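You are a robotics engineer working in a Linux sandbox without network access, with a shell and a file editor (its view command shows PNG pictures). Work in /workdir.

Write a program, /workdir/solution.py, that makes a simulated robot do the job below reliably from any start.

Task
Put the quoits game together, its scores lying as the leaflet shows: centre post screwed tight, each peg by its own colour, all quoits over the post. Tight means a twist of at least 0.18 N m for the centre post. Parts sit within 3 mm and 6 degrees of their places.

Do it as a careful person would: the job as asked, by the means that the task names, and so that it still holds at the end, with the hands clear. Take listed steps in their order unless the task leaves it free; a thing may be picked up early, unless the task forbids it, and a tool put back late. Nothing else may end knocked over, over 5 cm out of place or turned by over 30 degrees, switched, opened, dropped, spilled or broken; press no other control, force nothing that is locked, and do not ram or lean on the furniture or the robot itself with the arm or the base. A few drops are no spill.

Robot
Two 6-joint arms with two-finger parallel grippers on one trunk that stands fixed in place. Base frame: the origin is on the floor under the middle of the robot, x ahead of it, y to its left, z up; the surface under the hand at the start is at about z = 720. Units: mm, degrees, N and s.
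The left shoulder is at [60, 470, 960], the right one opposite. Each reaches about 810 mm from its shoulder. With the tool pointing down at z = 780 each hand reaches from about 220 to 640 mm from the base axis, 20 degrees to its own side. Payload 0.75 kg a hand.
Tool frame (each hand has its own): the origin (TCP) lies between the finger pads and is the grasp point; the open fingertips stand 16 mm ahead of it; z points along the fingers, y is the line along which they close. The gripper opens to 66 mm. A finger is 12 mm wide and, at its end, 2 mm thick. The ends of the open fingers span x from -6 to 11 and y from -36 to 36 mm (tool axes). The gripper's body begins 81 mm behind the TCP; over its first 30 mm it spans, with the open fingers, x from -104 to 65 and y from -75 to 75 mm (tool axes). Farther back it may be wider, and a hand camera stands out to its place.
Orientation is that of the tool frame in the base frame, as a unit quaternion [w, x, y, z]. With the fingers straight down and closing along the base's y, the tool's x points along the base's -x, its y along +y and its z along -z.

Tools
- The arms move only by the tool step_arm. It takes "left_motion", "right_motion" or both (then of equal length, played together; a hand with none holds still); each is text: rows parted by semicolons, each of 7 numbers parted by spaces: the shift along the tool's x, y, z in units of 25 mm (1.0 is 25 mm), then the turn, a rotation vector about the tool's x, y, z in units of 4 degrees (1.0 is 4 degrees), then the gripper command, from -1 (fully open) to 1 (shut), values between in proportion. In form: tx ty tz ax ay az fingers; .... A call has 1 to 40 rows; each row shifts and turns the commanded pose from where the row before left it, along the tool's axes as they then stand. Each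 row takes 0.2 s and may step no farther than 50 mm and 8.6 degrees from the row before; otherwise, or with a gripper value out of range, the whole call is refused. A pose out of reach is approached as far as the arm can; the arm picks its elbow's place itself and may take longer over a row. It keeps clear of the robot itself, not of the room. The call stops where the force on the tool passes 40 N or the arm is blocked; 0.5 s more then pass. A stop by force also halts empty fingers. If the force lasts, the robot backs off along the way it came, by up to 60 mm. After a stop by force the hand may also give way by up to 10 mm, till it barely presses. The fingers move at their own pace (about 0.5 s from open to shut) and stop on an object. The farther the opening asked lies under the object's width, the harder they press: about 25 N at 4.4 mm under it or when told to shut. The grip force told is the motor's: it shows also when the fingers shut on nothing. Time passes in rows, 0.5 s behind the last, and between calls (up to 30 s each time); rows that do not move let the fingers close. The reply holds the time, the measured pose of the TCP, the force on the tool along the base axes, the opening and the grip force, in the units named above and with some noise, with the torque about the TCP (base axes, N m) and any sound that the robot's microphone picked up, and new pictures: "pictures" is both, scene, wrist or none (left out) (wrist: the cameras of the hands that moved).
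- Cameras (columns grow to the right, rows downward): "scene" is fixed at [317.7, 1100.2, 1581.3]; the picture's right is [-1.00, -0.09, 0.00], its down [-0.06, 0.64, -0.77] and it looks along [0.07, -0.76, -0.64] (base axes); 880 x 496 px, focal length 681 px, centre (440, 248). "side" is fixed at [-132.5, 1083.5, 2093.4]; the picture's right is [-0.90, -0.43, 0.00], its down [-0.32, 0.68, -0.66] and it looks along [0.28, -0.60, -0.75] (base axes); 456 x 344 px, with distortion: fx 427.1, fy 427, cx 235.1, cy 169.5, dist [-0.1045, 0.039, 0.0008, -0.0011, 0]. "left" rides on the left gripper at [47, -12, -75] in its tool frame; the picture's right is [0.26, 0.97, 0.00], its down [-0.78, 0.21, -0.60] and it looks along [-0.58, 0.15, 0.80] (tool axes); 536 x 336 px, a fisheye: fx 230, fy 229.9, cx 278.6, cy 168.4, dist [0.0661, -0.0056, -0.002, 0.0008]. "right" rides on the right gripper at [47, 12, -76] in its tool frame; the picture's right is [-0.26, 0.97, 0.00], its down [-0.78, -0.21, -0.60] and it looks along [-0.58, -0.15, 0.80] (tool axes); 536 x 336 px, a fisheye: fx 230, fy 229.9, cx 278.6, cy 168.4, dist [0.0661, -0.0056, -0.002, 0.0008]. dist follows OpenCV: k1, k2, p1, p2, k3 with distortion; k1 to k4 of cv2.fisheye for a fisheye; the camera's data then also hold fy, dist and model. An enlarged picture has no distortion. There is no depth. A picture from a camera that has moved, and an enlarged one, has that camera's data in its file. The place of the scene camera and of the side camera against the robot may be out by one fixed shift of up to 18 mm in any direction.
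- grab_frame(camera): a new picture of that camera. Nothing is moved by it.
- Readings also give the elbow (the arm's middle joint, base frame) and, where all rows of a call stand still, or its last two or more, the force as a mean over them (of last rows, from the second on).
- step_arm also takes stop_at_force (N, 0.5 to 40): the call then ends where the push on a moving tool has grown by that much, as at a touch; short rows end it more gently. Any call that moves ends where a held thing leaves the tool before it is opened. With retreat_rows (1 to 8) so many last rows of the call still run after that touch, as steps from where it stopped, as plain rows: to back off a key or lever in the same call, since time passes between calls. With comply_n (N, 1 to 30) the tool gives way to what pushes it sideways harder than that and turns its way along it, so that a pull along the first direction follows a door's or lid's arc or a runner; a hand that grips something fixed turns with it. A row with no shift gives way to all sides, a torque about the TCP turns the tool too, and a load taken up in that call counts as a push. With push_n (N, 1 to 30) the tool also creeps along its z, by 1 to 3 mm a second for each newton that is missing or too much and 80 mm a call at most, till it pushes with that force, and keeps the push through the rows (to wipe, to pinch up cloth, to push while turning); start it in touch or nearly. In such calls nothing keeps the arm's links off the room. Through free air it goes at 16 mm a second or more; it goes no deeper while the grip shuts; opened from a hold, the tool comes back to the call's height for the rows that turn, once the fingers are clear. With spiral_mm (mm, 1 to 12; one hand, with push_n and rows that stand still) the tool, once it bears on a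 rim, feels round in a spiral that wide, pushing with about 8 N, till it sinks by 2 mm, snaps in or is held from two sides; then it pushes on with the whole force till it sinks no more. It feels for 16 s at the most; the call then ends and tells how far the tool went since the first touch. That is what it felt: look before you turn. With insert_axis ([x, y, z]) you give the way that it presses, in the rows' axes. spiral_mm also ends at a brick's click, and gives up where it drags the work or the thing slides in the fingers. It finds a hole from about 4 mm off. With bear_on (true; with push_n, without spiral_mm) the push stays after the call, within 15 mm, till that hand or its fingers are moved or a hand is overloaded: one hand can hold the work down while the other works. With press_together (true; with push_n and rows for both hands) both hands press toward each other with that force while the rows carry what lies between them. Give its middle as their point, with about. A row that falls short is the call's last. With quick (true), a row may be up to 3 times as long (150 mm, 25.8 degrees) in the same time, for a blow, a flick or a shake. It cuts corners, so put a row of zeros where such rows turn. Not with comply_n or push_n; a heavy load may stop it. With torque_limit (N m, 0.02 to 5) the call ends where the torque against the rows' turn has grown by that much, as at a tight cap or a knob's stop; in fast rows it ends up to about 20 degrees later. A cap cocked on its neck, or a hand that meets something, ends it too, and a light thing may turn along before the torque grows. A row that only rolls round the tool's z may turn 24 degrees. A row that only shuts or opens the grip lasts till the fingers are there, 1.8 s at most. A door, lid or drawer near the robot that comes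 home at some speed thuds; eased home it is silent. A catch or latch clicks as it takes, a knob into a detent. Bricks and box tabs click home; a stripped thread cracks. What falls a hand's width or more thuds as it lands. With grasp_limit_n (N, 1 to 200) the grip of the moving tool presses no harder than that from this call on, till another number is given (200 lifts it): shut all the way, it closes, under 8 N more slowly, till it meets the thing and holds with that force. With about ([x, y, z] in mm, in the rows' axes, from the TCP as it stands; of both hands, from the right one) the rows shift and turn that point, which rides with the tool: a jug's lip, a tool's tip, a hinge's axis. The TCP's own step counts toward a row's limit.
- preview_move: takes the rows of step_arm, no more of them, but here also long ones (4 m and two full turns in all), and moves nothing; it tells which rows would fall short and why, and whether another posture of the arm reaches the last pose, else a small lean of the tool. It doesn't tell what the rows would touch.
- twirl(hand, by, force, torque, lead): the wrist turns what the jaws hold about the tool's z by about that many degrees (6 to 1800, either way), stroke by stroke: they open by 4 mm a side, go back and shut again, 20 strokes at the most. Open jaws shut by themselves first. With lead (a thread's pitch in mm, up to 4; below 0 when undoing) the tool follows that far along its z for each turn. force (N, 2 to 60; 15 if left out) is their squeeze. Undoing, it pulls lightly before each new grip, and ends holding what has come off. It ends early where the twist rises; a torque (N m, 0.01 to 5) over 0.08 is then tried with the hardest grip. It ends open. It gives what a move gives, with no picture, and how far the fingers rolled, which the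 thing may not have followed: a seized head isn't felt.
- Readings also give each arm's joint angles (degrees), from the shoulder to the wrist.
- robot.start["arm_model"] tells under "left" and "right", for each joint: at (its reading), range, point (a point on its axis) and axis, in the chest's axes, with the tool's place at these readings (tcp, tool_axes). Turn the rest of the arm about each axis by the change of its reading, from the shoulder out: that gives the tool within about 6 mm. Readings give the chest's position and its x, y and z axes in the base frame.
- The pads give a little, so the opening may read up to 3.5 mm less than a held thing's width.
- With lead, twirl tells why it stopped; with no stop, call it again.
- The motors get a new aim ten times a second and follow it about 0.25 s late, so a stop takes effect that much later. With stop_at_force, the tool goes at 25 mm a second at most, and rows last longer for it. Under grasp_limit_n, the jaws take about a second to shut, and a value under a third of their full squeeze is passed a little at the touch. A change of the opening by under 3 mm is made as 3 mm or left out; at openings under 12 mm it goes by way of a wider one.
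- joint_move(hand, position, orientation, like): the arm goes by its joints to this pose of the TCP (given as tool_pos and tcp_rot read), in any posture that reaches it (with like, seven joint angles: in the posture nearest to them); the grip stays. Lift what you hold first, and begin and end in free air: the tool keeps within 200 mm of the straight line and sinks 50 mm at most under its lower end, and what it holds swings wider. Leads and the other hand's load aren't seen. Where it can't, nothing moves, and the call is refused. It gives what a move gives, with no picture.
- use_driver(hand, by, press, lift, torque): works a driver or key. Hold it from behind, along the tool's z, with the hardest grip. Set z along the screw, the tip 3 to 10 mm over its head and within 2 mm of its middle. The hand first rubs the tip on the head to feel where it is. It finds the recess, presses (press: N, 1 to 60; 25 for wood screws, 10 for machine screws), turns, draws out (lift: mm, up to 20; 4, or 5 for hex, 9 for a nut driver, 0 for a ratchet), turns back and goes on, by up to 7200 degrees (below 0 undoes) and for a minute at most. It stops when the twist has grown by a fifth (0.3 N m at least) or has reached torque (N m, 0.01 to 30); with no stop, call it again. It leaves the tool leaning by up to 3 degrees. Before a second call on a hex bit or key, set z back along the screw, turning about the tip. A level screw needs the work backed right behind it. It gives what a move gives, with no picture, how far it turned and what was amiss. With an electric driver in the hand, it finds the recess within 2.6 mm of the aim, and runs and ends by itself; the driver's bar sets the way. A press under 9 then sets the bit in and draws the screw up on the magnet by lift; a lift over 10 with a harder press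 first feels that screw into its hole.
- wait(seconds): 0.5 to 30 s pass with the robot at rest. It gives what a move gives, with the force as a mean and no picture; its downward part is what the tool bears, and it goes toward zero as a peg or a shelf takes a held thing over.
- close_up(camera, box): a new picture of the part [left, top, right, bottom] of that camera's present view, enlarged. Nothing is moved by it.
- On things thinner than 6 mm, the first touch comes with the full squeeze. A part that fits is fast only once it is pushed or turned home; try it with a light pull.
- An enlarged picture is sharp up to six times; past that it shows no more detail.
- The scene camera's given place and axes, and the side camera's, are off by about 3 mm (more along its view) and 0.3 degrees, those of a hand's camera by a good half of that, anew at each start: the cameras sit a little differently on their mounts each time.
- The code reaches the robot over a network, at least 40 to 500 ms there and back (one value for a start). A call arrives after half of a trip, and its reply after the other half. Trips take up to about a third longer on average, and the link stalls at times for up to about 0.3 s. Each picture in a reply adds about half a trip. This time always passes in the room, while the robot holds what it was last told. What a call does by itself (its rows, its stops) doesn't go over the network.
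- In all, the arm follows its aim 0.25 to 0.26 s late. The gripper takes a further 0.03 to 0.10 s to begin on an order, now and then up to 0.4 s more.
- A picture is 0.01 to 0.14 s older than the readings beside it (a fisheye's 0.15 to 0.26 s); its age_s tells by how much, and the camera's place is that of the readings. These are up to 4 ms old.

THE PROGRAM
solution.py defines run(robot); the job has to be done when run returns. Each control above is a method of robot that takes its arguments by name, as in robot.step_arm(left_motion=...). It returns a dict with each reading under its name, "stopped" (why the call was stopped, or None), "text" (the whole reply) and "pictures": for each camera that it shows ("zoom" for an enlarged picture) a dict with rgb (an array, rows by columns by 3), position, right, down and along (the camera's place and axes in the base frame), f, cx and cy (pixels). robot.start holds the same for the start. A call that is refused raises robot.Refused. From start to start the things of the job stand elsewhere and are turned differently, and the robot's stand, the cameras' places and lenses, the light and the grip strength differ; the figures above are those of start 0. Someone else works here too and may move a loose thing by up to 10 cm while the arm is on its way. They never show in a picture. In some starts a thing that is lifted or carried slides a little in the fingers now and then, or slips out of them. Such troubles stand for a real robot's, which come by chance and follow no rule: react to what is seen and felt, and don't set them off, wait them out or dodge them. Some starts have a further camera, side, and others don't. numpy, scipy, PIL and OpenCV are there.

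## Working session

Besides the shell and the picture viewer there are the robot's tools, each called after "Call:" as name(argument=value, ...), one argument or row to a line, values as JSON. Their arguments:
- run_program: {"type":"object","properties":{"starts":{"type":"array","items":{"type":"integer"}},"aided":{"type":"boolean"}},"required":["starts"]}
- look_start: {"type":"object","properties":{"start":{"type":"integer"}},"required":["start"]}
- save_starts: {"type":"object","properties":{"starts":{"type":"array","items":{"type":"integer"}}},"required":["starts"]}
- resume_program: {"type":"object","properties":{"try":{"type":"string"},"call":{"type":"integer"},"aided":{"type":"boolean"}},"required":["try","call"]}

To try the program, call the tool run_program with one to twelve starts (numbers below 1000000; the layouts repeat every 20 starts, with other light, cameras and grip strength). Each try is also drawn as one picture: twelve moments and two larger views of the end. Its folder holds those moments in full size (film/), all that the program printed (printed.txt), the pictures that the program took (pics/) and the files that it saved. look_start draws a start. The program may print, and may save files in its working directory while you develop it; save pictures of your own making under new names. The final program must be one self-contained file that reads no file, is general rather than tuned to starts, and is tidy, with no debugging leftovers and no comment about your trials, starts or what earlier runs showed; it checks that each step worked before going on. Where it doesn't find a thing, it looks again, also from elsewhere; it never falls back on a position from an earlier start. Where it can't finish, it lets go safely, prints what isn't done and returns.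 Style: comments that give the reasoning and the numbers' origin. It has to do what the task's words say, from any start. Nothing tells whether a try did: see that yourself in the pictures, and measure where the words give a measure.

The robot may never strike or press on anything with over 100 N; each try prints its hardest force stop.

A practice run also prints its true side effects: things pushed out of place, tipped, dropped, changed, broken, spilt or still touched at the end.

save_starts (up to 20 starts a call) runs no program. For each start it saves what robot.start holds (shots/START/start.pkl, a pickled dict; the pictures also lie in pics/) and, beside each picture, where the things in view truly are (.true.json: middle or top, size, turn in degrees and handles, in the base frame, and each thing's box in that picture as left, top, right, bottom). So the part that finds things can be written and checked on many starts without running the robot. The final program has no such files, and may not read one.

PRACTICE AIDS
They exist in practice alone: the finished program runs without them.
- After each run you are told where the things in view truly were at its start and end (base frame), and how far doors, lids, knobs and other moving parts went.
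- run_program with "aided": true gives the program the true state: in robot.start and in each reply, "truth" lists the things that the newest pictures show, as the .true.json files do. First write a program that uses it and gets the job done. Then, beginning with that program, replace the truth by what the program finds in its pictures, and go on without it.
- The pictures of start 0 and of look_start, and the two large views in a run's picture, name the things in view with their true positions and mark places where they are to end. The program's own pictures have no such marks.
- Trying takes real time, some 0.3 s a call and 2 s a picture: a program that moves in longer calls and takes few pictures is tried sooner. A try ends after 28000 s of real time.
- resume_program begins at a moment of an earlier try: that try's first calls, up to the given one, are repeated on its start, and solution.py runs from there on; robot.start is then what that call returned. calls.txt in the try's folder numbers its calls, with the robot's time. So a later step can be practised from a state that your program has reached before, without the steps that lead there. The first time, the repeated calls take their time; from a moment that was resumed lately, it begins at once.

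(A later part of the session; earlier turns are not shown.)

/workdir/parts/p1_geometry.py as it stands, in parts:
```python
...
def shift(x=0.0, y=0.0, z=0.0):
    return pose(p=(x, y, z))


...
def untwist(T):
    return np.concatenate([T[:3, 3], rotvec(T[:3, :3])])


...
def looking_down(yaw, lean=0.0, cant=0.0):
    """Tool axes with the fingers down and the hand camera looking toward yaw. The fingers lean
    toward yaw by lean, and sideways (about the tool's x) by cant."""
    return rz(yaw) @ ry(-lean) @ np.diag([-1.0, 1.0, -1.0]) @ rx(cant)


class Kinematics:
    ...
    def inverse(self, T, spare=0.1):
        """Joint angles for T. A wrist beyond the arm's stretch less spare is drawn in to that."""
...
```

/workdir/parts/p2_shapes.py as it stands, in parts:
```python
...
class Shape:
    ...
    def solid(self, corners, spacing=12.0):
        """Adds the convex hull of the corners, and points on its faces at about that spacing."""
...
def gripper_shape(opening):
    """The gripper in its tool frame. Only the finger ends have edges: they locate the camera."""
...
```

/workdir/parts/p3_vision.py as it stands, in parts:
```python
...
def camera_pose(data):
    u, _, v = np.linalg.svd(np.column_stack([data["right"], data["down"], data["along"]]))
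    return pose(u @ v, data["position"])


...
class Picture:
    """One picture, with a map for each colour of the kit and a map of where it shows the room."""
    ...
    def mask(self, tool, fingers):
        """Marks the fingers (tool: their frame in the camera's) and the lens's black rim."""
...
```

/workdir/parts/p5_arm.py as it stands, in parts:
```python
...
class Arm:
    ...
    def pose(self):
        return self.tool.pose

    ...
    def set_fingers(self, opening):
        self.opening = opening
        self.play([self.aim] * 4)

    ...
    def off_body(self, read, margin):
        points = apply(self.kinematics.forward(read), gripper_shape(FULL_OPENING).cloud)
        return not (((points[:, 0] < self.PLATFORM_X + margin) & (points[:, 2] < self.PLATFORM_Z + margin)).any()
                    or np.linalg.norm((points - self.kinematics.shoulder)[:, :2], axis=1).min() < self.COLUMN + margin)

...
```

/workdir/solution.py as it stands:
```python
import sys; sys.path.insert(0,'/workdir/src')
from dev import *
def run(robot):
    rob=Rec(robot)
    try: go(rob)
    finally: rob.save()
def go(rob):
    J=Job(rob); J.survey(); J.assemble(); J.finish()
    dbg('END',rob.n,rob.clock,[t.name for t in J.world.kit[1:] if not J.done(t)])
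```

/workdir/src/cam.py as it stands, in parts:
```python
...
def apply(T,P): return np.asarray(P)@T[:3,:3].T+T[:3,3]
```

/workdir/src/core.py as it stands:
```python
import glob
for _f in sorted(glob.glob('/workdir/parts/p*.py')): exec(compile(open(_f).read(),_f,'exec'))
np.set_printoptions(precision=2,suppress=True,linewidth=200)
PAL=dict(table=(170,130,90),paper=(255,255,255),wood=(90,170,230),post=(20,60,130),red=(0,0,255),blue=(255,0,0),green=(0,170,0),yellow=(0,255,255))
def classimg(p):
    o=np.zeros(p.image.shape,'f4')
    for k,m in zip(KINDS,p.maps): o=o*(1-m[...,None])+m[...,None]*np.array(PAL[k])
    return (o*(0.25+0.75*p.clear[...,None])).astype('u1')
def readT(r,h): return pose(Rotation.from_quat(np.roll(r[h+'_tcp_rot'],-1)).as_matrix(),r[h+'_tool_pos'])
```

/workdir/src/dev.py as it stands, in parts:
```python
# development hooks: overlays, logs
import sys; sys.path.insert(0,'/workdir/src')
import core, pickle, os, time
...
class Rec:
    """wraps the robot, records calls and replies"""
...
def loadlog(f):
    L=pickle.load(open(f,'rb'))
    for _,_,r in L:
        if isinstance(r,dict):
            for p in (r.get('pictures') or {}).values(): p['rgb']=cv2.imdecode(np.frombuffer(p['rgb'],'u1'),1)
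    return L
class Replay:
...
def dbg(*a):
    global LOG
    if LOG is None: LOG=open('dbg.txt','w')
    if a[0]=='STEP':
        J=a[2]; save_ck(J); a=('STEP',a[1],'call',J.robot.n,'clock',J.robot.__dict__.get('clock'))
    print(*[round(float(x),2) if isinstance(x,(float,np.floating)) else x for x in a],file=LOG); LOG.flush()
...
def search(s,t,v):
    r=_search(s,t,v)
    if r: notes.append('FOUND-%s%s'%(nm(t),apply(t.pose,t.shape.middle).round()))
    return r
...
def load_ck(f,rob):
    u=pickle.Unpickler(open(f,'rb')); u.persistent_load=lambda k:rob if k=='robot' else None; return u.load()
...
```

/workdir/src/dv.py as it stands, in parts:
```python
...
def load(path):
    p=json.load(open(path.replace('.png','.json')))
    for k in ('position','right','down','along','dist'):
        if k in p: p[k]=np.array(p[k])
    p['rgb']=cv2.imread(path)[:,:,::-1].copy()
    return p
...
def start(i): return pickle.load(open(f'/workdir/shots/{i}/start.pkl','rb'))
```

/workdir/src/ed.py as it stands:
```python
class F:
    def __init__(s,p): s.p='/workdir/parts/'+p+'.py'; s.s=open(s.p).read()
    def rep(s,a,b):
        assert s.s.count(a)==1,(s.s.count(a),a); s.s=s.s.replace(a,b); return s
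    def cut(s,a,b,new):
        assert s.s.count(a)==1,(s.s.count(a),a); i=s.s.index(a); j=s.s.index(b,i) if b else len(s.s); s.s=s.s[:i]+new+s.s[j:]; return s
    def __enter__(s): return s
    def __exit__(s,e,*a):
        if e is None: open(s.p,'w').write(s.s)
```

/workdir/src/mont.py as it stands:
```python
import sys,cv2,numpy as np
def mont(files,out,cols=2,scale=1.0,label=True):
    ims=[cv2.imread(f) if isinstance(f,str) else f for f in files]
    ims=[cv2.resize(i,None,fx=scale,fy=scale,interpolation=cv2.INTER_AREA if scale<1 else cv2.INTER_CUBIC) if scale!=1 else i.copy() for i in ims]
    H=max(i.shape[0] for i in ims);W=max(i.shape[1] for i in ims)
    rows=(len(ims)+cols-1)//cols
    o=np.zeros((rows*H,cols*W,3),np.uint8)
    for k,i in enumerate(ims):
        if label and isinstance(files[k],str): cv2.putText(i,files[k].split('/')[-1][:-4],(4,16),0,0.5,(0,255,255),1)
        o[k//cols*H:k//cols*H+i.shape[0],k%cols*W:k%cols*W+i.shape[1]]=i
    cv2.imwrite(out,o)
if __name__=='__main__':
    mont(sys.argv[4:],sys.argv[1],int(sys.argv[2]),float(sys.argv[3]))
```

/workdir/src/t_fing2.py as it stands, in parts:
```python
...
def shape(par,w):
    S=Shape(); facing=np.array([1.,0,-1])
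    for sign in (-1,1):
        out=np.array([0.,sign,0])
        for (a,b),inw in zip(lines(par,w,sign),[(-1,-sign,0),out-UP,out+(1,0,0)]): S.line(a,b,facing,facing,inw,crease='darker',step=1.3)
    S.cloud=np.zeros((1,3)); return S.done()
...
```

```bash
cd /workdir && cat > src/t_truth.py <<'E'
import sys,pickle
L=pickle.load(open(sys.argv[1]+'/log.pkl','rb')); a,b=int(sys.argv[2]),int(sys.argv[3]); last=None
for n,(name,k,r) in enumerate(L):
    if a<=n<=b and isinstance(r,dict) and r.get('truth'):
        s=' | '.join('%s %s y%s t%s'%(u['name'][:6],u['centre'],u['yaw'],u['tilt']) for key in sys.argv[4:] for u in r['truth'] if key in u['name']).replace('.0','')
        if s!=last: print(n,name[:4],s)
        last=s
E
python3 src/t_truth.py runs/023_start0 108 228 post lower; sed -n '/MOUNT/,/seated centre/p' runs/023_start0/dbg.txt | grep -v "look" | sed 's/  */ /g' | cut -c1-90; ls -l --time-style=full-iso runs/021_start*/log.pkl | awk '{print $7,$9}'
```

```text
108 grab centre [419, 223, 879] y-121 t1 | lower  [417, 219, 739] y-106 t0
109 step centre [417, 218, 823] y-122 t1 | lower  [417, 219, 739] y-106 t0
111 step centre [418, 221, 822] y-122 t0 | lower  [417, 219, 739] y-106 t0
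113 step centre [416, 220, 822] y-122 t1 | lower  [417, 219, 739] y-106 t0
115 step centre [417, 220, 821] y-122 t0 | lower  [417, 219, 739] y-106 t0
117 step centre [417, 219, 801] y-122 t1 | lower  [417, 219, 739] y-106 t0
119 step centre [417, 219, 800] y-122 t0 | lower  [417, 219, 739] y-106 t0
120 step centre [417, 219, 800] y77 t0 | lower  [417, 219, 739] y-106 t0
125 step centre [417, 219, 800] y76 t0 | lower  [417, 219, 739] y-106 t0
127 step centre [417, 219, 799] y136 t0 | lower  [417, 219, 739] y-106 t0
143 step centre [417, 219, 798] y-162 t0 | lower  [417, 219, 739] y-106 t0
144 step centre [417, 219, 798] y-163 t0 | lower  [417, 219, 739] y-106 t0
148 step centre [416, 219, 798] y-163 t0 | lower  [417, 219, 739] y-106 t0
149 step centre [417, 219, 798] y-162 t0 | lower  [417, 219, 739] y-106 t0
150 step centre [416, 220, 797] y-101 t1 | lower  [417, 219, 739] y-106 t1
151 step centre [416, 219, 797] y-101 t0 | lower  [417, 219, 739] y-106 t0
152 step centre [417, 219, 797] y-101 t0 | lower  [417, 219, 739] y-106 t0
156 step centre [417, 219, 797] y-102 t0 | lower  [417, 219, 739] y-106 t0
157 step centre [416, 219, 796] y-42 t0 | lower  [417, 219, 739] y-106 t0
159 step centre [417, 219, 796] y-42 t0 | lower  [417, 219, 739] y-106 t0
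171 step centre [416, 220, 796] y-42 t0 | lower  [417, 220, 739] y-106 t0
172 step centre [417, 220, 796] y-42 t0 | lower  [417, 220, 739] y-106 t0
173 step centre [417, 219, 795] y-118 t0 | lower  [417, 219, 739] y-107 t0
189 step centre [415, 219, 795] y-123 t0 | lower  [415, 219, 739] y-108 t0
190 step centre [415, 220, 795] y-123 t0 | lower  [415, 220, 739] y-108 t0
205 step centre [415, 220, 795] y-120 t0 | lower  [415, 220, 739] y-105 t0
206 step centre [415, 219, 795] y-120 t0 | lower  [415, 219, 739] y-105 t0
MOUNT
 err [-1.73 0.92 -1.7 ] [0.1 0.15 0.02]
 err [-1.37 -1.79 -0.47] [ 0.13 -0.08 -0.28]
 err [-0.58 -0.98 -0.76] [-0.21 0.17 0.11]
 err [-0.6 -0.39 0.34] [-0.16 -0.01 -0.1 ]
 at [ 1.49 -4.54 6.23 -4.35 -0.9 0.15] [2.4, -0.5, 2.5]
stroke False -149.81 None [-0.01, 0.13, 0.13] 24.7 30.37
 err [ 0.67 -0.61 -0.5 ] [0.05 0.11 0.34]
closed 24.4 25.2 None
stroke False -149.27 None [-0.24, -0.02, 0.15] 24.4 27.66
 err [ 1.22 -0.83 2.96] [0.18 1.01 1.1 ]
 err [ 0.22 1.01 -2.13] [-0.14 0.22 0.43]
 err [-1.57 1.47 -3.71] [ 0.69 0.26 -0.45]
 err [0.77 0.11 1.07] [-0.22 -0.06 0.18]
closed 24.4 25.2 None
stroke False -149.35 None [0.09, 0.2, 0.15] 24.6 25.73
 err [0.86 0.69 2.92] [-0.05 0.07 1.07]
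closed 24.7 25.3 None
stroke False -149.73 None [0.17, -0.11, 0.1] 24.7 25.12
 err [0.23 0.82 4.27] [0.25 0.22 0.13]
closed 24.6 24.7 None
stroke False -149.56 None [0.05, -0.11, 0.06] 24.4 24.1
 err [-0.51 0.02 5.75] [ 0.19 0.55 -0.01]
 err [-0.32 0.26 0.85] [-0.19 0.02 0.04]
 err [-1.73 1.7 -3.75] [ 0.67 0.79 -0.09]
 err [0.4 0.1 0.27] [-0.18 -0.04 -0.11]
closed 24.6 25.0 None
stroke False 69.3 stopped in row 11 (left hand): the torque grew by the amount asked; the 
 err [-1.11 1.02 2.05] [-0.39 0.21 0.22]
 err [-2.08 0.36 -1.61] [ 0.05 0.39 -0.67]
 err [-1.81 -0.06 -3.58] [0.67 0.42 0.25]
 err [ 0.45 -0.56 1.35] [-0.22 -0.23 -0.39]
closed 24.7 25.6 None
stroke True 105.73 None [0.0, 0.0, 0.36] 24.4 21.65
 err [-1.85 -4.33 4.1 ] [-0.31 -0.45 -0.99]
 err [-1.05 1.36 -0.93] [0.02 0.42 0.13]
 err [-1.95 1.5 -3.24] [0.51 0.68 0.27]
 err [0.55 0.15 0.48] [ 0.16 -0. -0.02]
closed 24.4 24.7 None
stroke False 147.64 stopped in row 2 (left hand): the torque grew by the amount asked; the
 err [-0.95 -1.89 1.61] [-0.39 -0.07 -0.27]
 err [-0.3 0.03 -0.96] [-0.49 -0.01 0.34]
 err [-1.84 3.99 -2.98] [0.81 0.43 0.31]
 err [ 1.47 -1.04 2. ] [-0.26 -0.35 -0.03]
 err [ 0.47 -0.06 -0.02] [-0.16 0.16 0.02]
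closed 24.6 25.1 None
stroke True 130.42 stopped in row 8 (left hand): the torque grew by the amount asked; the 
seated centre post [ 0.4 0.2 -2.35 0.37 0.2 165.14] 0
16:30:36.208485259 runs/021_start0/log.pkl
16:30:27.604485645 runs/021_start1/log.pkl
16:30:14.545230296 runs/021_start2/log.pkl
16:30:23.024485851 runs/021_start3/log.pkl
16:30:28.400977562 runs/021_start4/log.pkl
16:30:19.208486022 runs/021_start5/log.pkl
16:30:16.172486158 runs/021_start6/log.pkl
16:30:19.012913616 runs/021_start7/log.pkl
16:30:31.866212987 runs/021_start8/log.pkl
16:30:40.156485081 runs/021_start9/log.pkl
```

```bash
cd /workdir && ls -l --time-style=full-iso runs/021_start*/solution.py runs/022_start*/solution.py runs/022_start*/log.pkl | awk '{print $7,$9}' | cut -c1-8,19- | tr '\n' ' '; echo; ps aux --sort=-%cpu | head -8 | cut -c1-200; python3 - <<'E'
import pickle
L=pickle.load(open('/workdir/runs/023_start0/log.pkl','rb'))
rows=0;calls=0;dt_after_pic=0
for n,(name,k,r) in enumerate(L):
    if name=='step_arm':
        m=[v for kk,v in k.items() if 'motion' in kk][0]; rows+=m.count(';')+1; calls+=1
print(rows,calls,rows*.2+calls*.5)
print(L[189][2]['text']); print(L[173][2]['text'][:600])
E
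```

```text
16:29:59 runs/021_start0/solution.py 16:29:47 runs/021_start1/solution.py 16:29:35 runs/021_start2/solution.py 16:29:46 runs/021_start3/solution.py 16:29:45 runs/021_start4/solution.py 16:29:35 runs/021_start5/solution.py 16:29:35 runs/021_start6/solution.py 16:29:35 runs/021_start7/solution.py 16:29:47 runs/021_start8/solution.py 16:29:58 runs/021_start9/solution.py 17:02:31 runs/022_start10/log.pkl 17:01:57 runs/022_start10/solution.py 17:02:50 runs/022_start11/log.pkl 17:02:21 runs/022_start11/solution.py 17:02:31 runs/022_start12/log.pkl 17:01:58 runs/022_start12/solution.py 17:02:59 runs/022_start13/log.pkl 17:01:58 runs/022_start13/solution.py 17:02:40 runs/022_start14/log.pkl 17:02:09 runs/022_start14/solution.py 17:02:42 runs/022_start15/log.pkl 17:02:11 runs/022_start15/solution.py 17:02:31 runs/022_start16/log.pkl 17:01:58 runs/022_start16/solution.py 17:02:50 runs/022_start17/log.pkl 17:02:19 runs/022_start17/solution.py 17:02:39 runs/022_start18/log.pkl 17:02:07 runs/022_start18/solution.py 17:02:46 runs/022_start19/log.pkl 17:02:11 runs/022_start19/solution.py 
USER       PID %CPU %MEM    VSZ   RSS TTY      STAT START   TIME COMMAND
root         1  0.3  0.3  64868 13088 ?        S<Ll 20:44   0:13 /process_api --firecracker-init --addr 0.0.0.0:2024 --max-ws-buffer-size 32768 --block-local-connections --log-vsock-port 5002 --contro
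root       456  0.1  0.0      0     0 ?        I    20:44   0:07 [kdamond.0]
root      1639  0.0  0.0      0     0 ?        I    21:20   0:00 [kworker/1:1-events_power_efficient]
643       1287  0.0  0.0   7660  1208 ?        Sl   21:04   0:00 line_io_tools/binary_backend --uid 1000 --gid 1000 --startup-timeout 60 --env {"AWS_CA_BUNDLE": "/etc/ssl/certs/ca-certificates.crt", "
root      1422  0.0  0.0      0     0 ?        I    21:04   0:00 [kworker/0:0-cgroup_pidlist_destroy]
root        15  0.0  0.0      0     0 ?        I    20:44   0:00 [rcu_preempt]
3117 340 793.4000000000001
clock: 363.1
left_tool_pos: [416.8, 218.1, 820.2]
left_tcp_rot: [0.024, -0.558, 0.829, -0.013]
left_contact_force: [4.4, -2.0, 6.3]
left_ft_torque: [0.0, 0.0, 0.36]
left_width: 24.4
left_grip_force: 25.0
left_joint angles: [36.2, 27.0, 0.0, 100.1, -2.7, 50.6, 105.7]
left_elbow: [212.9, 357.9, 1200.0]
right_tool_pos: [300.3, -531.9, 998.4]
right_tcp_rot: [0.007, 0.011, 0.999, 0.037]
right_contact_force: [1.8, -1.6, 0.6]
right_ft_torque: [0.08, 0.02, 0.04]
right_width: 66.0
right_grip_force: 0.0
right_joint angles: [-17.9, -19.3, 0.0, 121.9, 4.4, 78.0, -17.6]
right_elbow: [18.9, -456.9, 1263.1]
left joints allow a turn about the tool's z of: [280.0, -70.0]
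chest position: [0.1, -0.1, 960.2]
chest axes: [[1.0, 0.0, 0.0], [0.0, 1.0, 0.0], [0.0, 0.0, 1.0]]
clock: 335.5
left_tool_pos: [415.3, 213.4, 822.1]
left_tcp_rot: [0.028, -0.265, 0.964, -0.005]
left_contact_force: [1.0, -1.0, 1.8]
left_ft_torque: [0.07, 0.04, -0.23]
left_width: 24.4
left_grip_force: 25.0
left_joint angles: [36.8, 27.0, 0.0, 99.6, -2.7, 51.1, 69.2]
left_elbow: [211.2, 357.2, 1199.9]
right_tool_pos: [300.2, -531.9, 998.4]
right_tcp_rot: [0.007, 0.011, 0.999, 0.037]
right_contact_force: [2.3, -1.9, 0.7]
right_ft_torque: [0.08, 0.08, 0.01]
right_width: 66.0
right_grip_force: 0.1
right_joint angles: [-17.9, -19.3, 0.0, 121.9, 4.4, 78.0, -17.6]
right_elbow: [18.9, -456.9, 1263.1]
```

```bash
cd /workdir && cat > solution.py <<'E'
import sys; sys.path.insert(0,'/workdir/src')
from dev import *
def run(robot):
    rob=Rec(robot); J=Job(rob)
    for arm,y in ((J.arms[1],-110),(J.arms[0],328),(J.arms[0],150)):
      for yaw,lean,cant,z,op in [(90,0,0,741,62),(90,0,0,741,30),(-90,0,0,741,62),(90,0,8,741,54),(90,0,-8,741,54),(90,0,0,780,62),(90,0,0,800,62),(90,30,0,741,62),(0,0,0,741,62),(0,-20,0,741,62)]:
        Ts=[arm.command]+[pose(looking_down(yaw,lean,cant),(310-4*i,y,z)) for i in range(39)]
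        rows=[(*untwist(inv(A)@B)/np.repeat([25,4],3),1-2*op/66) for A,B in zip(Ts,Ts[1:])]
        mine=[310-4*i for i,T in enumerate(Ts[1:]) if arm.off_body(arm.kinematics.inverse(T),0)]
        try: t=rob.preview_move(**{arm.hand+'_motion':'; '.join(' '.join('%.5f'%v for v in r) for r in rows)})['text']
        except Exception as e: t=str(e)
        dbg(arm.hand,y,yaw,lean,cant,z,op,'mine',mine[-1:],t[:420].replace('\n',' | '))
E
```

```text
(no output)
```

Call:
run_program(
  starts=[5],
  aided=true,
)

```text
start 5: the program ran to its end; ended at 2 s after 30 calls; force stops 0; side effects: none; picture: runs/024_start5/film.png
truly, at the start (base frame, mm): lower cross bar middle [436.0, 135.0, 739.0], turned 2.0 degrees; upper cross bar middle [241.0, -92.0, 732.0], turned -90.0 degrees; red quoit peg middle [487.0, 319.0, 772.0], turned -88.0 degrees; blue quoit peg middle [484.0, 423.0, 772.0], turned -88.0 degrees; green quoit peg middle [489.0, 267.0, 772.0], turned -88.0 degrees; yellow quoit peg middle [485.0, 371.0, 772.0], turned -88.0 degrees; rope quoit middle [397.0, -21.0, 727.0], turned 23.0 degrees; rope quoit middle [473.0, -163.0, 727.0], turned -86.0 degrees; rope quoit middle [579.0, -313.0, 727.0], turned 165.0 degrees; centre post middle [344.0, 348.0, 733.0], turned -171.0 degrees
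truly, at the end (base frame, mm): lower cross bar middle [436.0, 135.0, 739.0], turned 2.0 degrees; upper cross bar middle [241.0, -92.0, 732.0], turned -90.0 degrees; red quoit peg middle [487.0, 319.0, 772.0], turned -88.0 degrees; blue quoit peg middle [484.0, 423.0, 772.0], turned -88.0 degrees; green quoit peg middle [489.0, 267.0, 772.0], turned -88.0 degrees; yellow quoit peg middle [485.0, 371.0, 772.0], turned -88.0 degrees; rope quoit middle [397.0, -21.0, 727.0], turned 23.0 degrees; rope quoit middle [473.0, -163.0, 727.0], turned -86.0 degrees; rope quoit middle [579.0, -313.0, 727.0], turned 165.0 degrees; centre post middle [344.0, 348.0, 733.0], turned -171.0 degrees
```

```bash
cd /workdir && head -3 runs/024_start5/dbg.txt; cut -c1-130 runs/024_start5/dbg.txt
```

```text
right -110 90 0 0 741 62 mine [266] right hand would fall short: row 17, 18, 19, 20, 21, 22, 23, 24, 25, 26, 27, 28, 29, 30, 31, 32, 33, 34, 35, 36, 37, 38, 39 (row 17: the arm would meet the robot's body; short by 4.0 mm and 0.0 degrees; no clear posture reaches the last pose from here)
right -110 90 0 0 741 30 mine [266] right hand would fall short: row 17, 18, 19, 20, 21, 22, 23, 24, 25, 26, 27, 28, 29, 30, 31, 32, 33, 34, 35, 36, 37, 38, 39 (row 17: the arm would meet the robot's body; short by 4.0 mm and 0.0 degrees; no clear posture reaches the last pose from here)
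right -110 -90 0 0 741 62 mine [266] right hand would fall short: row 17, 18, 19, 20, 21, 22, 23, 24, 25, 26, 27, 28, 29, 30, 31, 32, 33, 34, 35, 36, 37, 38, 39 (row 17: the arm would meet the robot's body; short by 4.0 mm and 0.0 degrees; no clear posture reaches the last pose from here)
right -110 90 0 0 741 62 mine [266] right hand would fall short: row 17, 18, 19, 20, 21, 22, 23, 24, 25, 26, 27, 28, 29, 30, 31, 3
right -110 90 0 0 741 30 mine [266] right hand would fall short: row 17, 18, 19, 20, 21, 22, 23, 24, 25, 26, 27, 28, 29, 30, 31, 3
right -110 -90 0 0 741 62 mine [266] right hand would fall short: row 17, 18, 19, 20, 21, 22, 23, 24, 25, 26, 27, 28, 29, 30, 31, 
right -110 90 0 8 741 54 mine [278] right hand would fall short: row 14, 15, 16, 17, 18, 19, 20, 21, 22, 23, 24, 25, 26, 27, 28, 2
right -110 90 0 -8 741 54 mine [258] right hand would fall short: row 20, 21, 22, 23, 24, 25, 26, 27, 28, 29, 30, 31, 32, 33, 34, 
right -110 90 0 0 780 62 mine [266] right hand would fall short: row 21, 22, 23, 24, 25, 26, 27, 28, 29, 30, 31, 32, 33, 34, 35, 3
right -110 90 0 0 800 62 mine [266] right hand would fall short: row 22, 23, 24, 25, 26, 27, 28, 29, 30, 31, 32, 33, 34, 35, 36, 3
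right -110 90 30 0 741 62 mine [266] right hand would fall short: row 17, 18, 19, 20, 21, 22, 23, 24, 25, 26, 27, 28, 29, 30, 31, 
right -110 0 0 0 741 62 mine [250] right hand would fall short: row 20, 21, 22, 23, 24, 25, 26, 27, 28, 29, 30, 31, 32, 33, 34, 35
right -110 0 -20 0 741 62 mine [226] right hand would fall short: row 29, 30, 31, 32, 33, 34, 35, 36, 37, 38, 39 (row 29: the arm 
left 328 90 0 0 741 62 mine [266] left hand would fall short: row 18, 19, 20, 21, 22, 23, 24, 25, 26, 27, 28, 29, 30, 31, 32, 33, 
left 328 90 0 0 741 30 mine [266] left hand would fall short: row 18, 19, 20, 21, 22, 23, 24, 25, 26, 27, 28, 29, 30, 31, 32, 33, 
left 328 -90 0 0 741 62 mine [266] left hand would fall short: row 18, 19, 20, 21, 22, 23, 24, 25, 26, 27, 28, 29, 30, 31, 32, 33,
left 328 90 0 8 741 54 mine [278] left hand would fall short: row 14, 15, 16, 17, 18, 19, 20, 21, 22, 23, 24, 25, 26, 27, 28, 29, 
left 328 90 0 -8 741 54 mine [258] left hand would fall short: row 20, 21, 22, 23, 24, 25, 26, 27, 28, 29, 30, 31, 32, 33, 34, 35,
left 328 90 0 0 780 62 mine [266] left hand would fall short: row 22, 23, 24, 25, 26, 27, 28, 29, 30, 31, 32, 33, 34, 35, 36, 37, 
left 328 90 0 0 800 62 mine [266] left hand would fall short: row 22, 23, 24, 25, 26, 27, 28, 29, 30, 31, 32, 33, 34, 35, 36, 37, 
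left 328 90 30 0 741 62 mine [266] left hand would fall short: row 18, 19, 20, 21, 22, 23, 24, 25, 26, 27, 28, 29, 30, 31, 32, 33,
left 328 0 0 0 741 62 mine [250] left hand would fall short: row 20, 21, 22, 23, 24, 25, 26, 27, 28, 29, 30, 31, 32, 33, 34, 35, 3
left 328 0 -20 0 741 62 mine [226] left hand would fall short: row 29, 30, 31, 32, 33, 34, 35, 36, 37, 38, 39 (row 29: the arm wou
left 150 90 0 0 741 62 mine [266] left hand would fall short: row 18, 19, 20, 21, 22, 23, 24, 25, 26, 27, 28, 29, 30, 31, 32, 33, 
left 150 90 0 0 741 30 mine [266] left hand would fall short: row 18, 19, 20, 21, 22, 23, 24, 25, 26, 27, 28, 29, 30, 31, 32, 33, 
left 150 -90 0 0 741 62 mine [266] left hand would fall short: row 18, 19, 20, 21, 22, 23, 24, 25, 26, 27, 28, 29, 30, 31, 32, 33,
left 150 90 0 8 741 54 mine [278] left hand would fall short: row 14, 15, 16, 17, 18, 19, 20, 21, 22, 23, 24, 25, 26, 27, 28, 29, 
left 150 90 0 -8 741 54 mine [258] left hand would fall short: row 20, 21, 22, 23, 24, 25, 26, 27, 28, 29, 30, 31, 32, 33, 34, 35,
left 150 90 0 0 780 62 mine [266] left hand would fall short: row 22, 23, 24, 25, 26, 27, 28, 29, 30, 31, 32, 33, 34, 35, 36, 37, 
left 150 90 0 0 800 62 mine [266] left hand would fall short: row 23, 24, 25, 26, 27, 28, 29, 30, 31, 32, 33, 34, 35, 36, 37, 38, 
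left 150 90 30 0 741 62 mine [266] left hand would fall short: row 18, 19, 20, 21, 22, 23, 24, 25, 26, 27, 28, 29, 30, 31, 32, 33,
left 150 0 0 0 741 62 mine [250] left hand would fall short: row 20, 21, 22, 23, 24, 25, 26, 27, 28, 29, 30, 31, 32, 33, 34, 35, 3
left 150 0 -20 0 741 62 mine [226] left hand would fall short: row 29, 30, 31, 32, 33, 34, 35, 36, 37, 38, 39 (row 29: the arm wou
```

```bash
cd /workdir && python3 - <<'E'
import sys; sys.path.insert(0,'/workdir/src')
from dev import *
st=pickle.load(open('shots/0/start.pkl','rb')); ims=[]
for cam,S in (('scene',1.3),('side',1.9)):
    d=st['pictures'][cam]; C=camera_pose(d); im=cv2.resize(d['rgb'][...,::-1],None,fx=S,fy=S); im=np.clip(im*1.6,0,255).astype('u1')
    K=np.array([[d['f'],0,d['cx']],[0,d.get('fy',d['f']),d['cy']],[0,0,1]])
    for x,z,c in ((160,850,(0,0,255)),(170,850,(0,255,0)),(160,830,(255,0,0))):
        P=apply(inv(C),[(x,y,z) for y in range(-600,640,40)])
        px=cv2.projectPoints(P,np.zeros(3),np.zeros(3),K,np.array(d.get('dist') or [0]*5,float))[0][:,0]
        for p in px: cv2.circle(im,tuple((p*S).astype(int)),1,c,-1)
    ims.append(im)
a=ims[0][:,560:1000]; b=ims[1][:a.shape[0]]
cv2.imwrite('v/a.png',np.hstack([a,b]))
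E
```

```text
Traceback (most recent call last):
  File "<stdin>", line 9, in <module>
ValueError: The truth value of an array with more than one element is ambiguous. Use a.any() or a.all()
```

View /workdir/v/a.png

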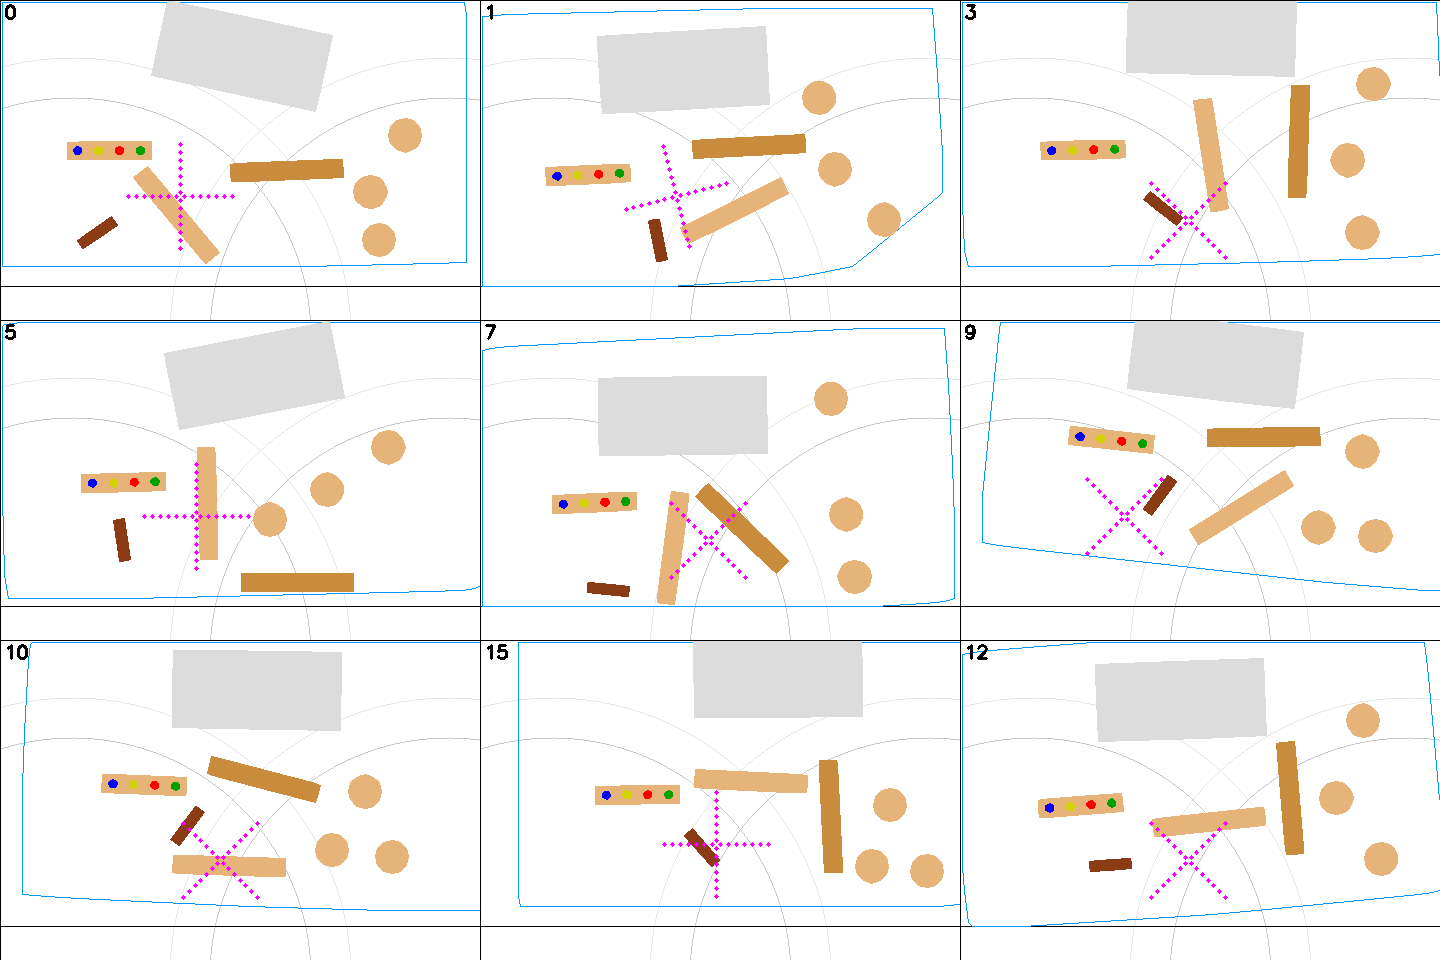

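```bash
cd /workdir && python3 - <<'E'
import sys; sys.path.insert(0,'/workdir/src')
from dev import *
st=pickle.load(open('shots/0/start.pkl','rb')); ims=[]
for cam,S in (('scene',1.3),('side',1.9)):
    d=st['pictures'][cam]; C=camera_pose(d); im=cv2.resize(d['rgb'][...,::-1],None,fx=S,fy=S); im=np.clip(im*1.6,0,255).astype('u1')
    K=np.array([[d['f'],0,d['cx']],[0,d.get('fy',d['f']),d['cy']],[0,0,1]])
    for x,z,c in ((160,850,(0,0,255)),(170,850,(0,255,0)),(160,830,(255,0,0))):
        P=apply(inv(C),[(x,y,z) for y in range(-600,640,40)])
        px=cv2.projectPoints(P,np.zeros(3),np.zeros(3),K,np.array(d.get('dist',[0]*5),float))[0][:,0]
        for p in px: cv2.circle(im,tuple((p*S).astype(int)),1,c,-1)
    ims.append(im)
a=ims[0][:,560:1000]; b=ims[1][:a.shape[0],200:700]
cv2.imwrite('v/a.png',np.hstack([a,b]))
E
```

```text
(no output)
```

View /workdir/v/a.png

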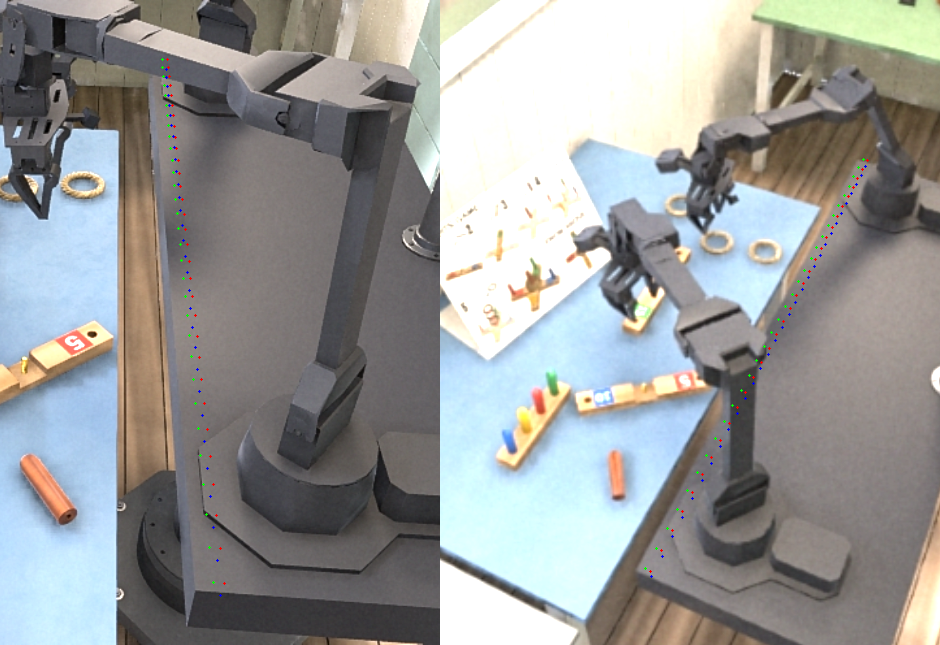

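```bash
cd /workdir && python3 - <<'E'
import sys,json,glob; sys.path.insert(0,'/workdir/src')
from dev import *
from scipy.optimize import least_squares
st=pickle.load(open('shots/0/start.pkl','rb'))
def proj(cam,P,s):
    d=st['pictures'][cam]; C=shift(*s)@camera_pose(d); K=np.array([[d['f'],0,d['cx']],[0,d.get('fy',d['f']),d['cy']],[0,0,1]])
    return cv2.projectPoints(apply(inv(C),np.atleast_2d(P).astype(float)),np.zeros(3),np.zeros(3),K,np.array(d.get('dist',[0]*5),float))[0][:,0]
T={c:json.load(open(glob.glob('shots/0/pics/*%s.true.json'%c)[0])) for c in('scene','side')}
def f(s):
    o=[]
    for c in T:
        for u in (T[c] if isinstance(T[c],list) else T[c]['things']):
            if 'rope' in u['name'] or 'post' in u['name'] or 'peg' in u['name']:
                b=np.array([v for k,v in u.items() if 'box' in k][0]); o+=list(proj(c,u['centre'],s)[0]-(b[:2]+b[2:])/2)
    return o
r=least_squares(f,np.zeros(3),loss='soft_l1'); print(r.x,np.std(r.fun))
for a,b in (((751,590),(398,572)),((746,627),(397,583))):
    q=least_squares(lambda P:np.r_[proj('scene',P,r.x)[0]-np.array(a)/1.3,proj('side',P,r.x)[0]-np.array(b)/1.9],[170,600,850]); print(q.x,q.fun)
E
```

```text
[-11.05  -0.72 -10.18] 1.1266570315699578
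[176.51 595.35 817.79] [ 0.35  0.68 -0.26 -1.95]
[175.99 602.66 766.36] [-0.18 -0.36  0.11  1.03]
```

```bash
cd /workdir && cat > solution.py <<'E'
import sys,re; sys.path.insert(0,'/workdir/src')
from dev import *
def run(robot):
    rob=Rec(robot); J=Job(rob); arm=J.arms[0]; y=150; out=[]
    for op in (66,54,37):
      arm.set_fingers(op)
      for yaw,lean,cant,z in [(90,0,c,z) for c in (0,-8,-16,-28,-36) for z in (735,770)]+[(0,l,0,735) for l in (0,-12,-22,-31)]+[(180,l,0,735) for l in (0,12,22)]+[(45,0,0,735),(135,0,0,735),(90,30,0,735),(90,30,-16,735),(90,-20,-16,735)]:
        Ts=[arm.command]+[pose(looking_down(yaw,lean,cant),(280-3*i,y,z)) for i in range(39)]
        rows=[(*untwist(inv(A)@B)/np.repeat([25,4],3),1-2*op/66) for A,B in zip(Ts,Ts[1:])]
        try: t=rob.preview_move(**{arm.hand+'_motion':'; '.join(' '.join('%.5f'%v for v in r) for r in rows)})['text']
        except Exception as e: t=str(e)
        m=re.search(r"row (\d+): the arm would meet",t); out.append((op,yaw,lean,cant,z,280-3*(int(m[1])-2) if m else t[:80]))
    pickle.dump(out,open('lim.pkl','wb'))
E
```

```text
(no output)
```

Call:
run_program(
  starts=[7],
  aided=true,
)

```text
start 7: the program ran to its end; ended at 11 s after 69 calls; force stops 0; side effects: none; picture: runs/025_start7/film.png
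truly, at the start (base frame, mm): lower cross bar middle [322.0, 168.0, 739.0], turned -7.0 degrees; upper cross bar middle [372.0, -4.0, 732.0], turned 47.0 degrees; red quoit peg middle [435.0, 339.0, 772.0], turned -87.0 degrees; blue quoit peg middle [430.0, 443.0, 772.0], turned -87.0 degrees; green quoit peg middle [438.0, 287.0, 772.0], turned -87.0 degrees; yellow quoit peg middle [433.0, 391.0, 772.0], turned -87.0 degrees; rope quoit middle [254.0, -284.0, 727.0], turned 118.0 degrees; rope quoit middle [410.0, -262.0, 727.0], turned -109.0 degrees; rope quoit middle [698.0, -220.0, 727.0], turned 17.0 degrees; centre post middle [220.0, 328.0, 733.0], turned 85.0 degrees; leaflet middle [655.0, 144.0, 853.0], turned -89.0 degrees
truly, at the end (base frame, mm): lower cross bar middle [322.0, 168.0, 739.0], turned -7.0 degrees; upper cross bar middle [372.0, -4.0, 732.0], turned 47.0 degrees; red quoit peg middle [435.0, 339.0, 772.0], turned -87.0 degrees; blue quoit peg middle [430.0, 443.0, 772.0], turned -87.0 degrees; green quoit peg middle [438.0, 287.0, 772.0], turned -87.0 degrees; yellow quoit peg middle [433.0, 391.0, 772.0], turned -87.0 degrees; rope quoit middle [254.0, -284.0, 727.0], turned 118.0 degrees; rope quoit middle [410.0, -262.0, 727.0], turned -109.0 degrees; rope quoit middle [698.0, -220.0, 727.0], turned 17.0 degrees; centre post middle [220.0, 328.0, 733.0], turned 85.0 degrees; leaflet middle [655.0, 144.0, 853.0], turned -89.0 degrees
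```

```bash
cd /workdir && cat > /tmp/lim.py <<'E'
import sys; sys.path.insert(0,'/workdir/src')
from dev import *
out=pickle.load(open('runs/025_start7/lim.pkl','rb')); n=len(out)//3
def mine(op,yaw,lean,cant,z,X=176,Z=828):
    P=apply(pose(looking_down(yaw,lean,cant),(0,0,z)),gripper_shape(op).cloud); return round(X-P[P[:,2]<Z,0].min())
for i in range(n): print(out[i][1:5],*['%s/%s'%(out[j][5],mine(*out[j][:5])) for j in (i,i+n,i+2*n)])
E
python3 /tmp/lim.py
```

```text
(90, 0, 0, 735) 247/255 247/252 247/252
(90, 0, 0, 770) 232/255 226/249 217/240
(90, 0, -8, 735) 235/248 235/242 235/240
(90, 0, -8, 770) 223/248 217/242 211/233
(90, 0, -16, 735) 223/239 223/233 223/225
(90, 0, -16, 770) 217/221 211/215 205/208
(90, 0, -28, 735) 205/224 199/219 196/211
(90, 0, -28, 770) 208/215 205/210 193/202
(90, 0, -36, 735) 202/214 196/210 190/203
(90, 0, -36, 770) 211/214 205/210 196/203
(0, 0, 0, 735) 235/241 235/241 235/241
(0, -12, 0, 735) 217/226 217/226 217/226
(0, -22, 0, 735) 199/213 199/213 199/213
(0, -31, 0, 735) 184/199 184/199 184/199
(180, 0, 0, 735) 274/214 274/214 274/214
(180, 12, 0, 735) 190/196 190/196 190/196
(180, 22, 0, 735) 178/184 178/184 178/184
(45, 0, 0, 735) 235/254 235/254 235/254
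(135, 0, 0, 735) left hand would fall short: row 1, 2, 3, 4, 5, 6, 7, 8, 9, 10, 11, 12, 13, 14, 1/257 left hand would fall short: row 1, 2, 3, 4, 5, 6, 7, 8, 9, 10, 11, 12, 13, 14, 1/257 left hand would fall short: row 1, 2, 3, 4, 5, 6, 7, 8, 9, 10, 11, 12, 13, 14, 1/257
(90, 30, 0, 735) 247/255 247/252 247/252
(90, 30, -16, 735) 223/239 223/233 223/227
(90, -20, -16, 735) 223/239 223/233 223/227
```

```bash
cd /workdir && python3 - <<'E'
import sys; sys.path.insert(0,'src')
from ed import F
with F('p2_shapes') as f:
    f.rep("""        shape.box((-24, 25), sign * (opening / 2 + np.array([6, 46])), (-81, -46))  # its root
""","""        root = [(6, -46), (30, -46), (46, -66), (46, -81), (6, -81)]
        shape.solid([(x, sign * (opening / 2 + y), z) for x in (-24, 25) for y, z in root])
""")
    f.rep("(-24, 24), (-147, -95), spacing=20)","(-24, 24), (-147, -88), spacing=20)")
E
python3 /tmp/lim.py | cut -c1-70; python3 - <<'E'
import sys; sys.path.insert(0,'/workdir/src')
from dev import *
import mont
L=loadlog('/workdir/runs/023_start0/log.pkl'); rob=Rec(Replay('/workdir/sv/0.pkl')); J=load_ck('/workdir/runs/023_start0/ck_227.pkl',rob); a=J.arms[0]; ims=[]; seen=set(); w=66
for n,(name,k,r) in enumerate(L):
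    w=r.get('left_width',w)
    if name=='grab_frame' and k['camera']=='left' and round(w/14) not in seen:
        seen.add(round(w/14)); p=Picture(r['pictures']['left']); p.mask(inv(a.camera.local),gripper_shape(round(w)).solids[:4]); im=p.image[...,::-1].astype('u1').copy()
        cv2.drawContours(im,cv2.findContours((p.clear>.9).astype('u1'),1,1)[0],-1,(0,0,255),1); ims.append(im)
mont.mont(ims[:4],'/workdir/v/a.png',2,0.9)
E
```

```text
(90, 0, 0, 735) 247/255 247/252 247/252
(90, 0, 0, 770) 232/248 226/238 217/229
(90, 0, -8, 735) 235/245 235/240 235/240
(90, 0, -8, 770) 223/232 217/229 211/220
(90, 0, -16, 735) 223/234 223/228 223/220
(90, 0, -16, 770) 217/221 211/215 205/210
(90, 0, -28, 735) 205/215 199/210 196/202
(90, 0, -28, 770) 208/215 205/210 193/202
(90, 0, -36, 735) 202/214 196/210 190/203
(90, 0, -36, 770) 211/214 205/210 196/203
(0, 0, 0, 735) 235/241 235/241 235/241
(0, -12, 0, 735) 217/226 217/226 217/226
(0, -22, 0, 735) 199/213 199/213 199/213
(0, -31, 0, 735) 184/199 184/199 184/199
(180, 0, 0, 735) 274/291 274/291 274/291
(180, 12, 0, 735) 190/196 190/196 190/196
(180, 22, 0, 735) 178/184 178/184 178/184
(45, 0, 0, 735) 235/254 235/254 235/254
(135, 0, 0, 735) left hand would fall short: row 1, 2, 3, 4, 5, 6, 7, 
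(90, 30, 0, 735) 247/255 247/252 247/252
(90, 30, -16, 735) 223/234 223/228 223/227
(90, -20, -16, 735) 223/234 223/228 223/227
```

View /workdir/v/a.png

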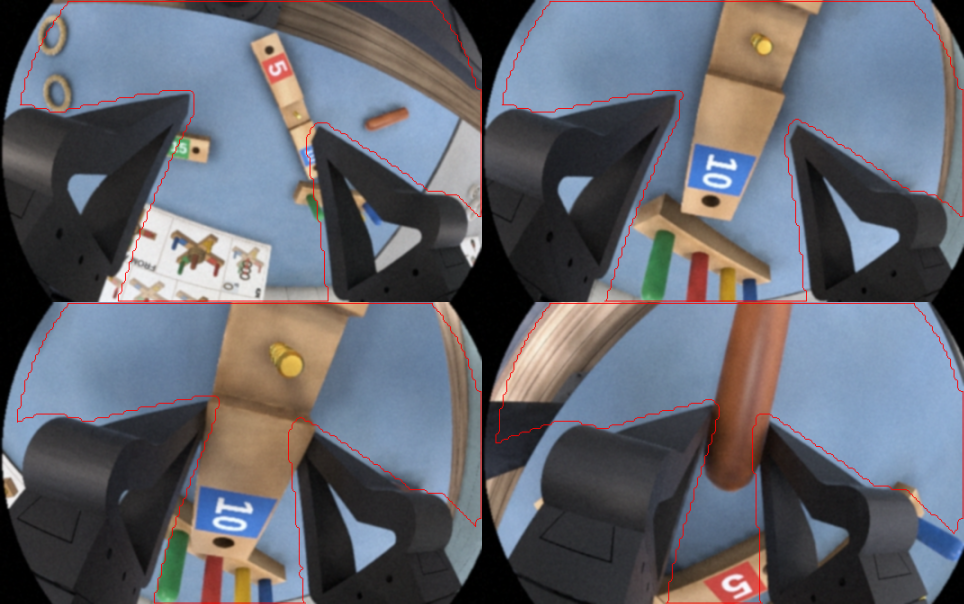

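```bash
cd /workdir && grep -E "look (11[0-9]|124|227|24[0-9]|25[0-9]|26[0-6]|391)" runs/023_start0/dbg.txt | cut -c1-170; cd runs/023_start0/ov; python3 /workdir/src/mont.py /workdir/v/a.png 2 0.8 116l.jpg 118l.jpg 227l.jpg 391l.jpg
```

```text
  look 110l low:252/0.99 red:61/0.98 blu:51/1.00 yel:67/0.99 cen:89/0.45 rac:124/0.99
  look 112l low:249/1.00 red:57/1.00 blu:55/1.00 yel:65/0.95 cen:68/0.99 rac:121/0.96
  look 114l low:250/1.00 red:57/1.00 blu:55/1.00 yel:68/0.97 cen:68/0.93 rac:122/0.97
  look 116l low:250/1.00 red:56/1.00 blu:53/0.98 yel:69/0.99 cen:89/0.54 rac:121/0.99
  look 118l low:242/0.99 red:45/1.00 yel:71/0.94 cen:87/0.49 rac:114/0.97
  look 124l low:64/1.00 upp:37/1.00 gre:29/1.00 cen:110/0.78 rac:43/1.00
  look 227l low:90/0.99 upp:147/0.99 cen:86/0.91 rac:45/1.00
  look 241l low:105/1.00 upp:62/1.00 red:53/0.42 blu:36/1.00 cen:110/0.98 rac:54/1.00
  look 243l low:112/1.00 upp:35/1.00 red:48/0.98 cen:59/1.00 rac:35/1.00
  look 245l low:110/1.00 upp:34/0.95 red:48/1.00 cen:59/1.00 rac:35/1.00
  look 247l low:98/1.00 upp:29/0.95 red:51/0.49 cen:54/1.00 rac:34/1.00
  look 249l low:190/1.00 upp:66/1.00 red:51/0.92 blu:25/1.00 cen:107/0.98 rac:54/1.00
  look 251l low:157/0.97 upp:56/1.00 red:52/0.98 cen:75/1.00
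  look 253l low:159/0.97 upp:57/1.00 red:51/0.94 cen:72/1.00
  look 255l low:92/1.00 upp:25/0.93 red:50/0.96 cen:52/1.00 rac:31/0.95
  look 259l low:91/0.98 red:54/0.54 cen:44/1.00 rac:32/1.00
  look 263l low:82/1.00 red:52/1.00 cen:41/1.00 rac:30/1.00
  look 266l low:135/0.99 upp:50/1.00 red:82/0.88 blu:26/1.00 gre:74/1.00 cen:85/1.00 rac:91/0.98
  look 391l low:107/0.99 upp:57/1.00 red:44/1.00 blu:33/1.00 yel:83/0.90 cen:55/0.96 rac:90/1.00
```

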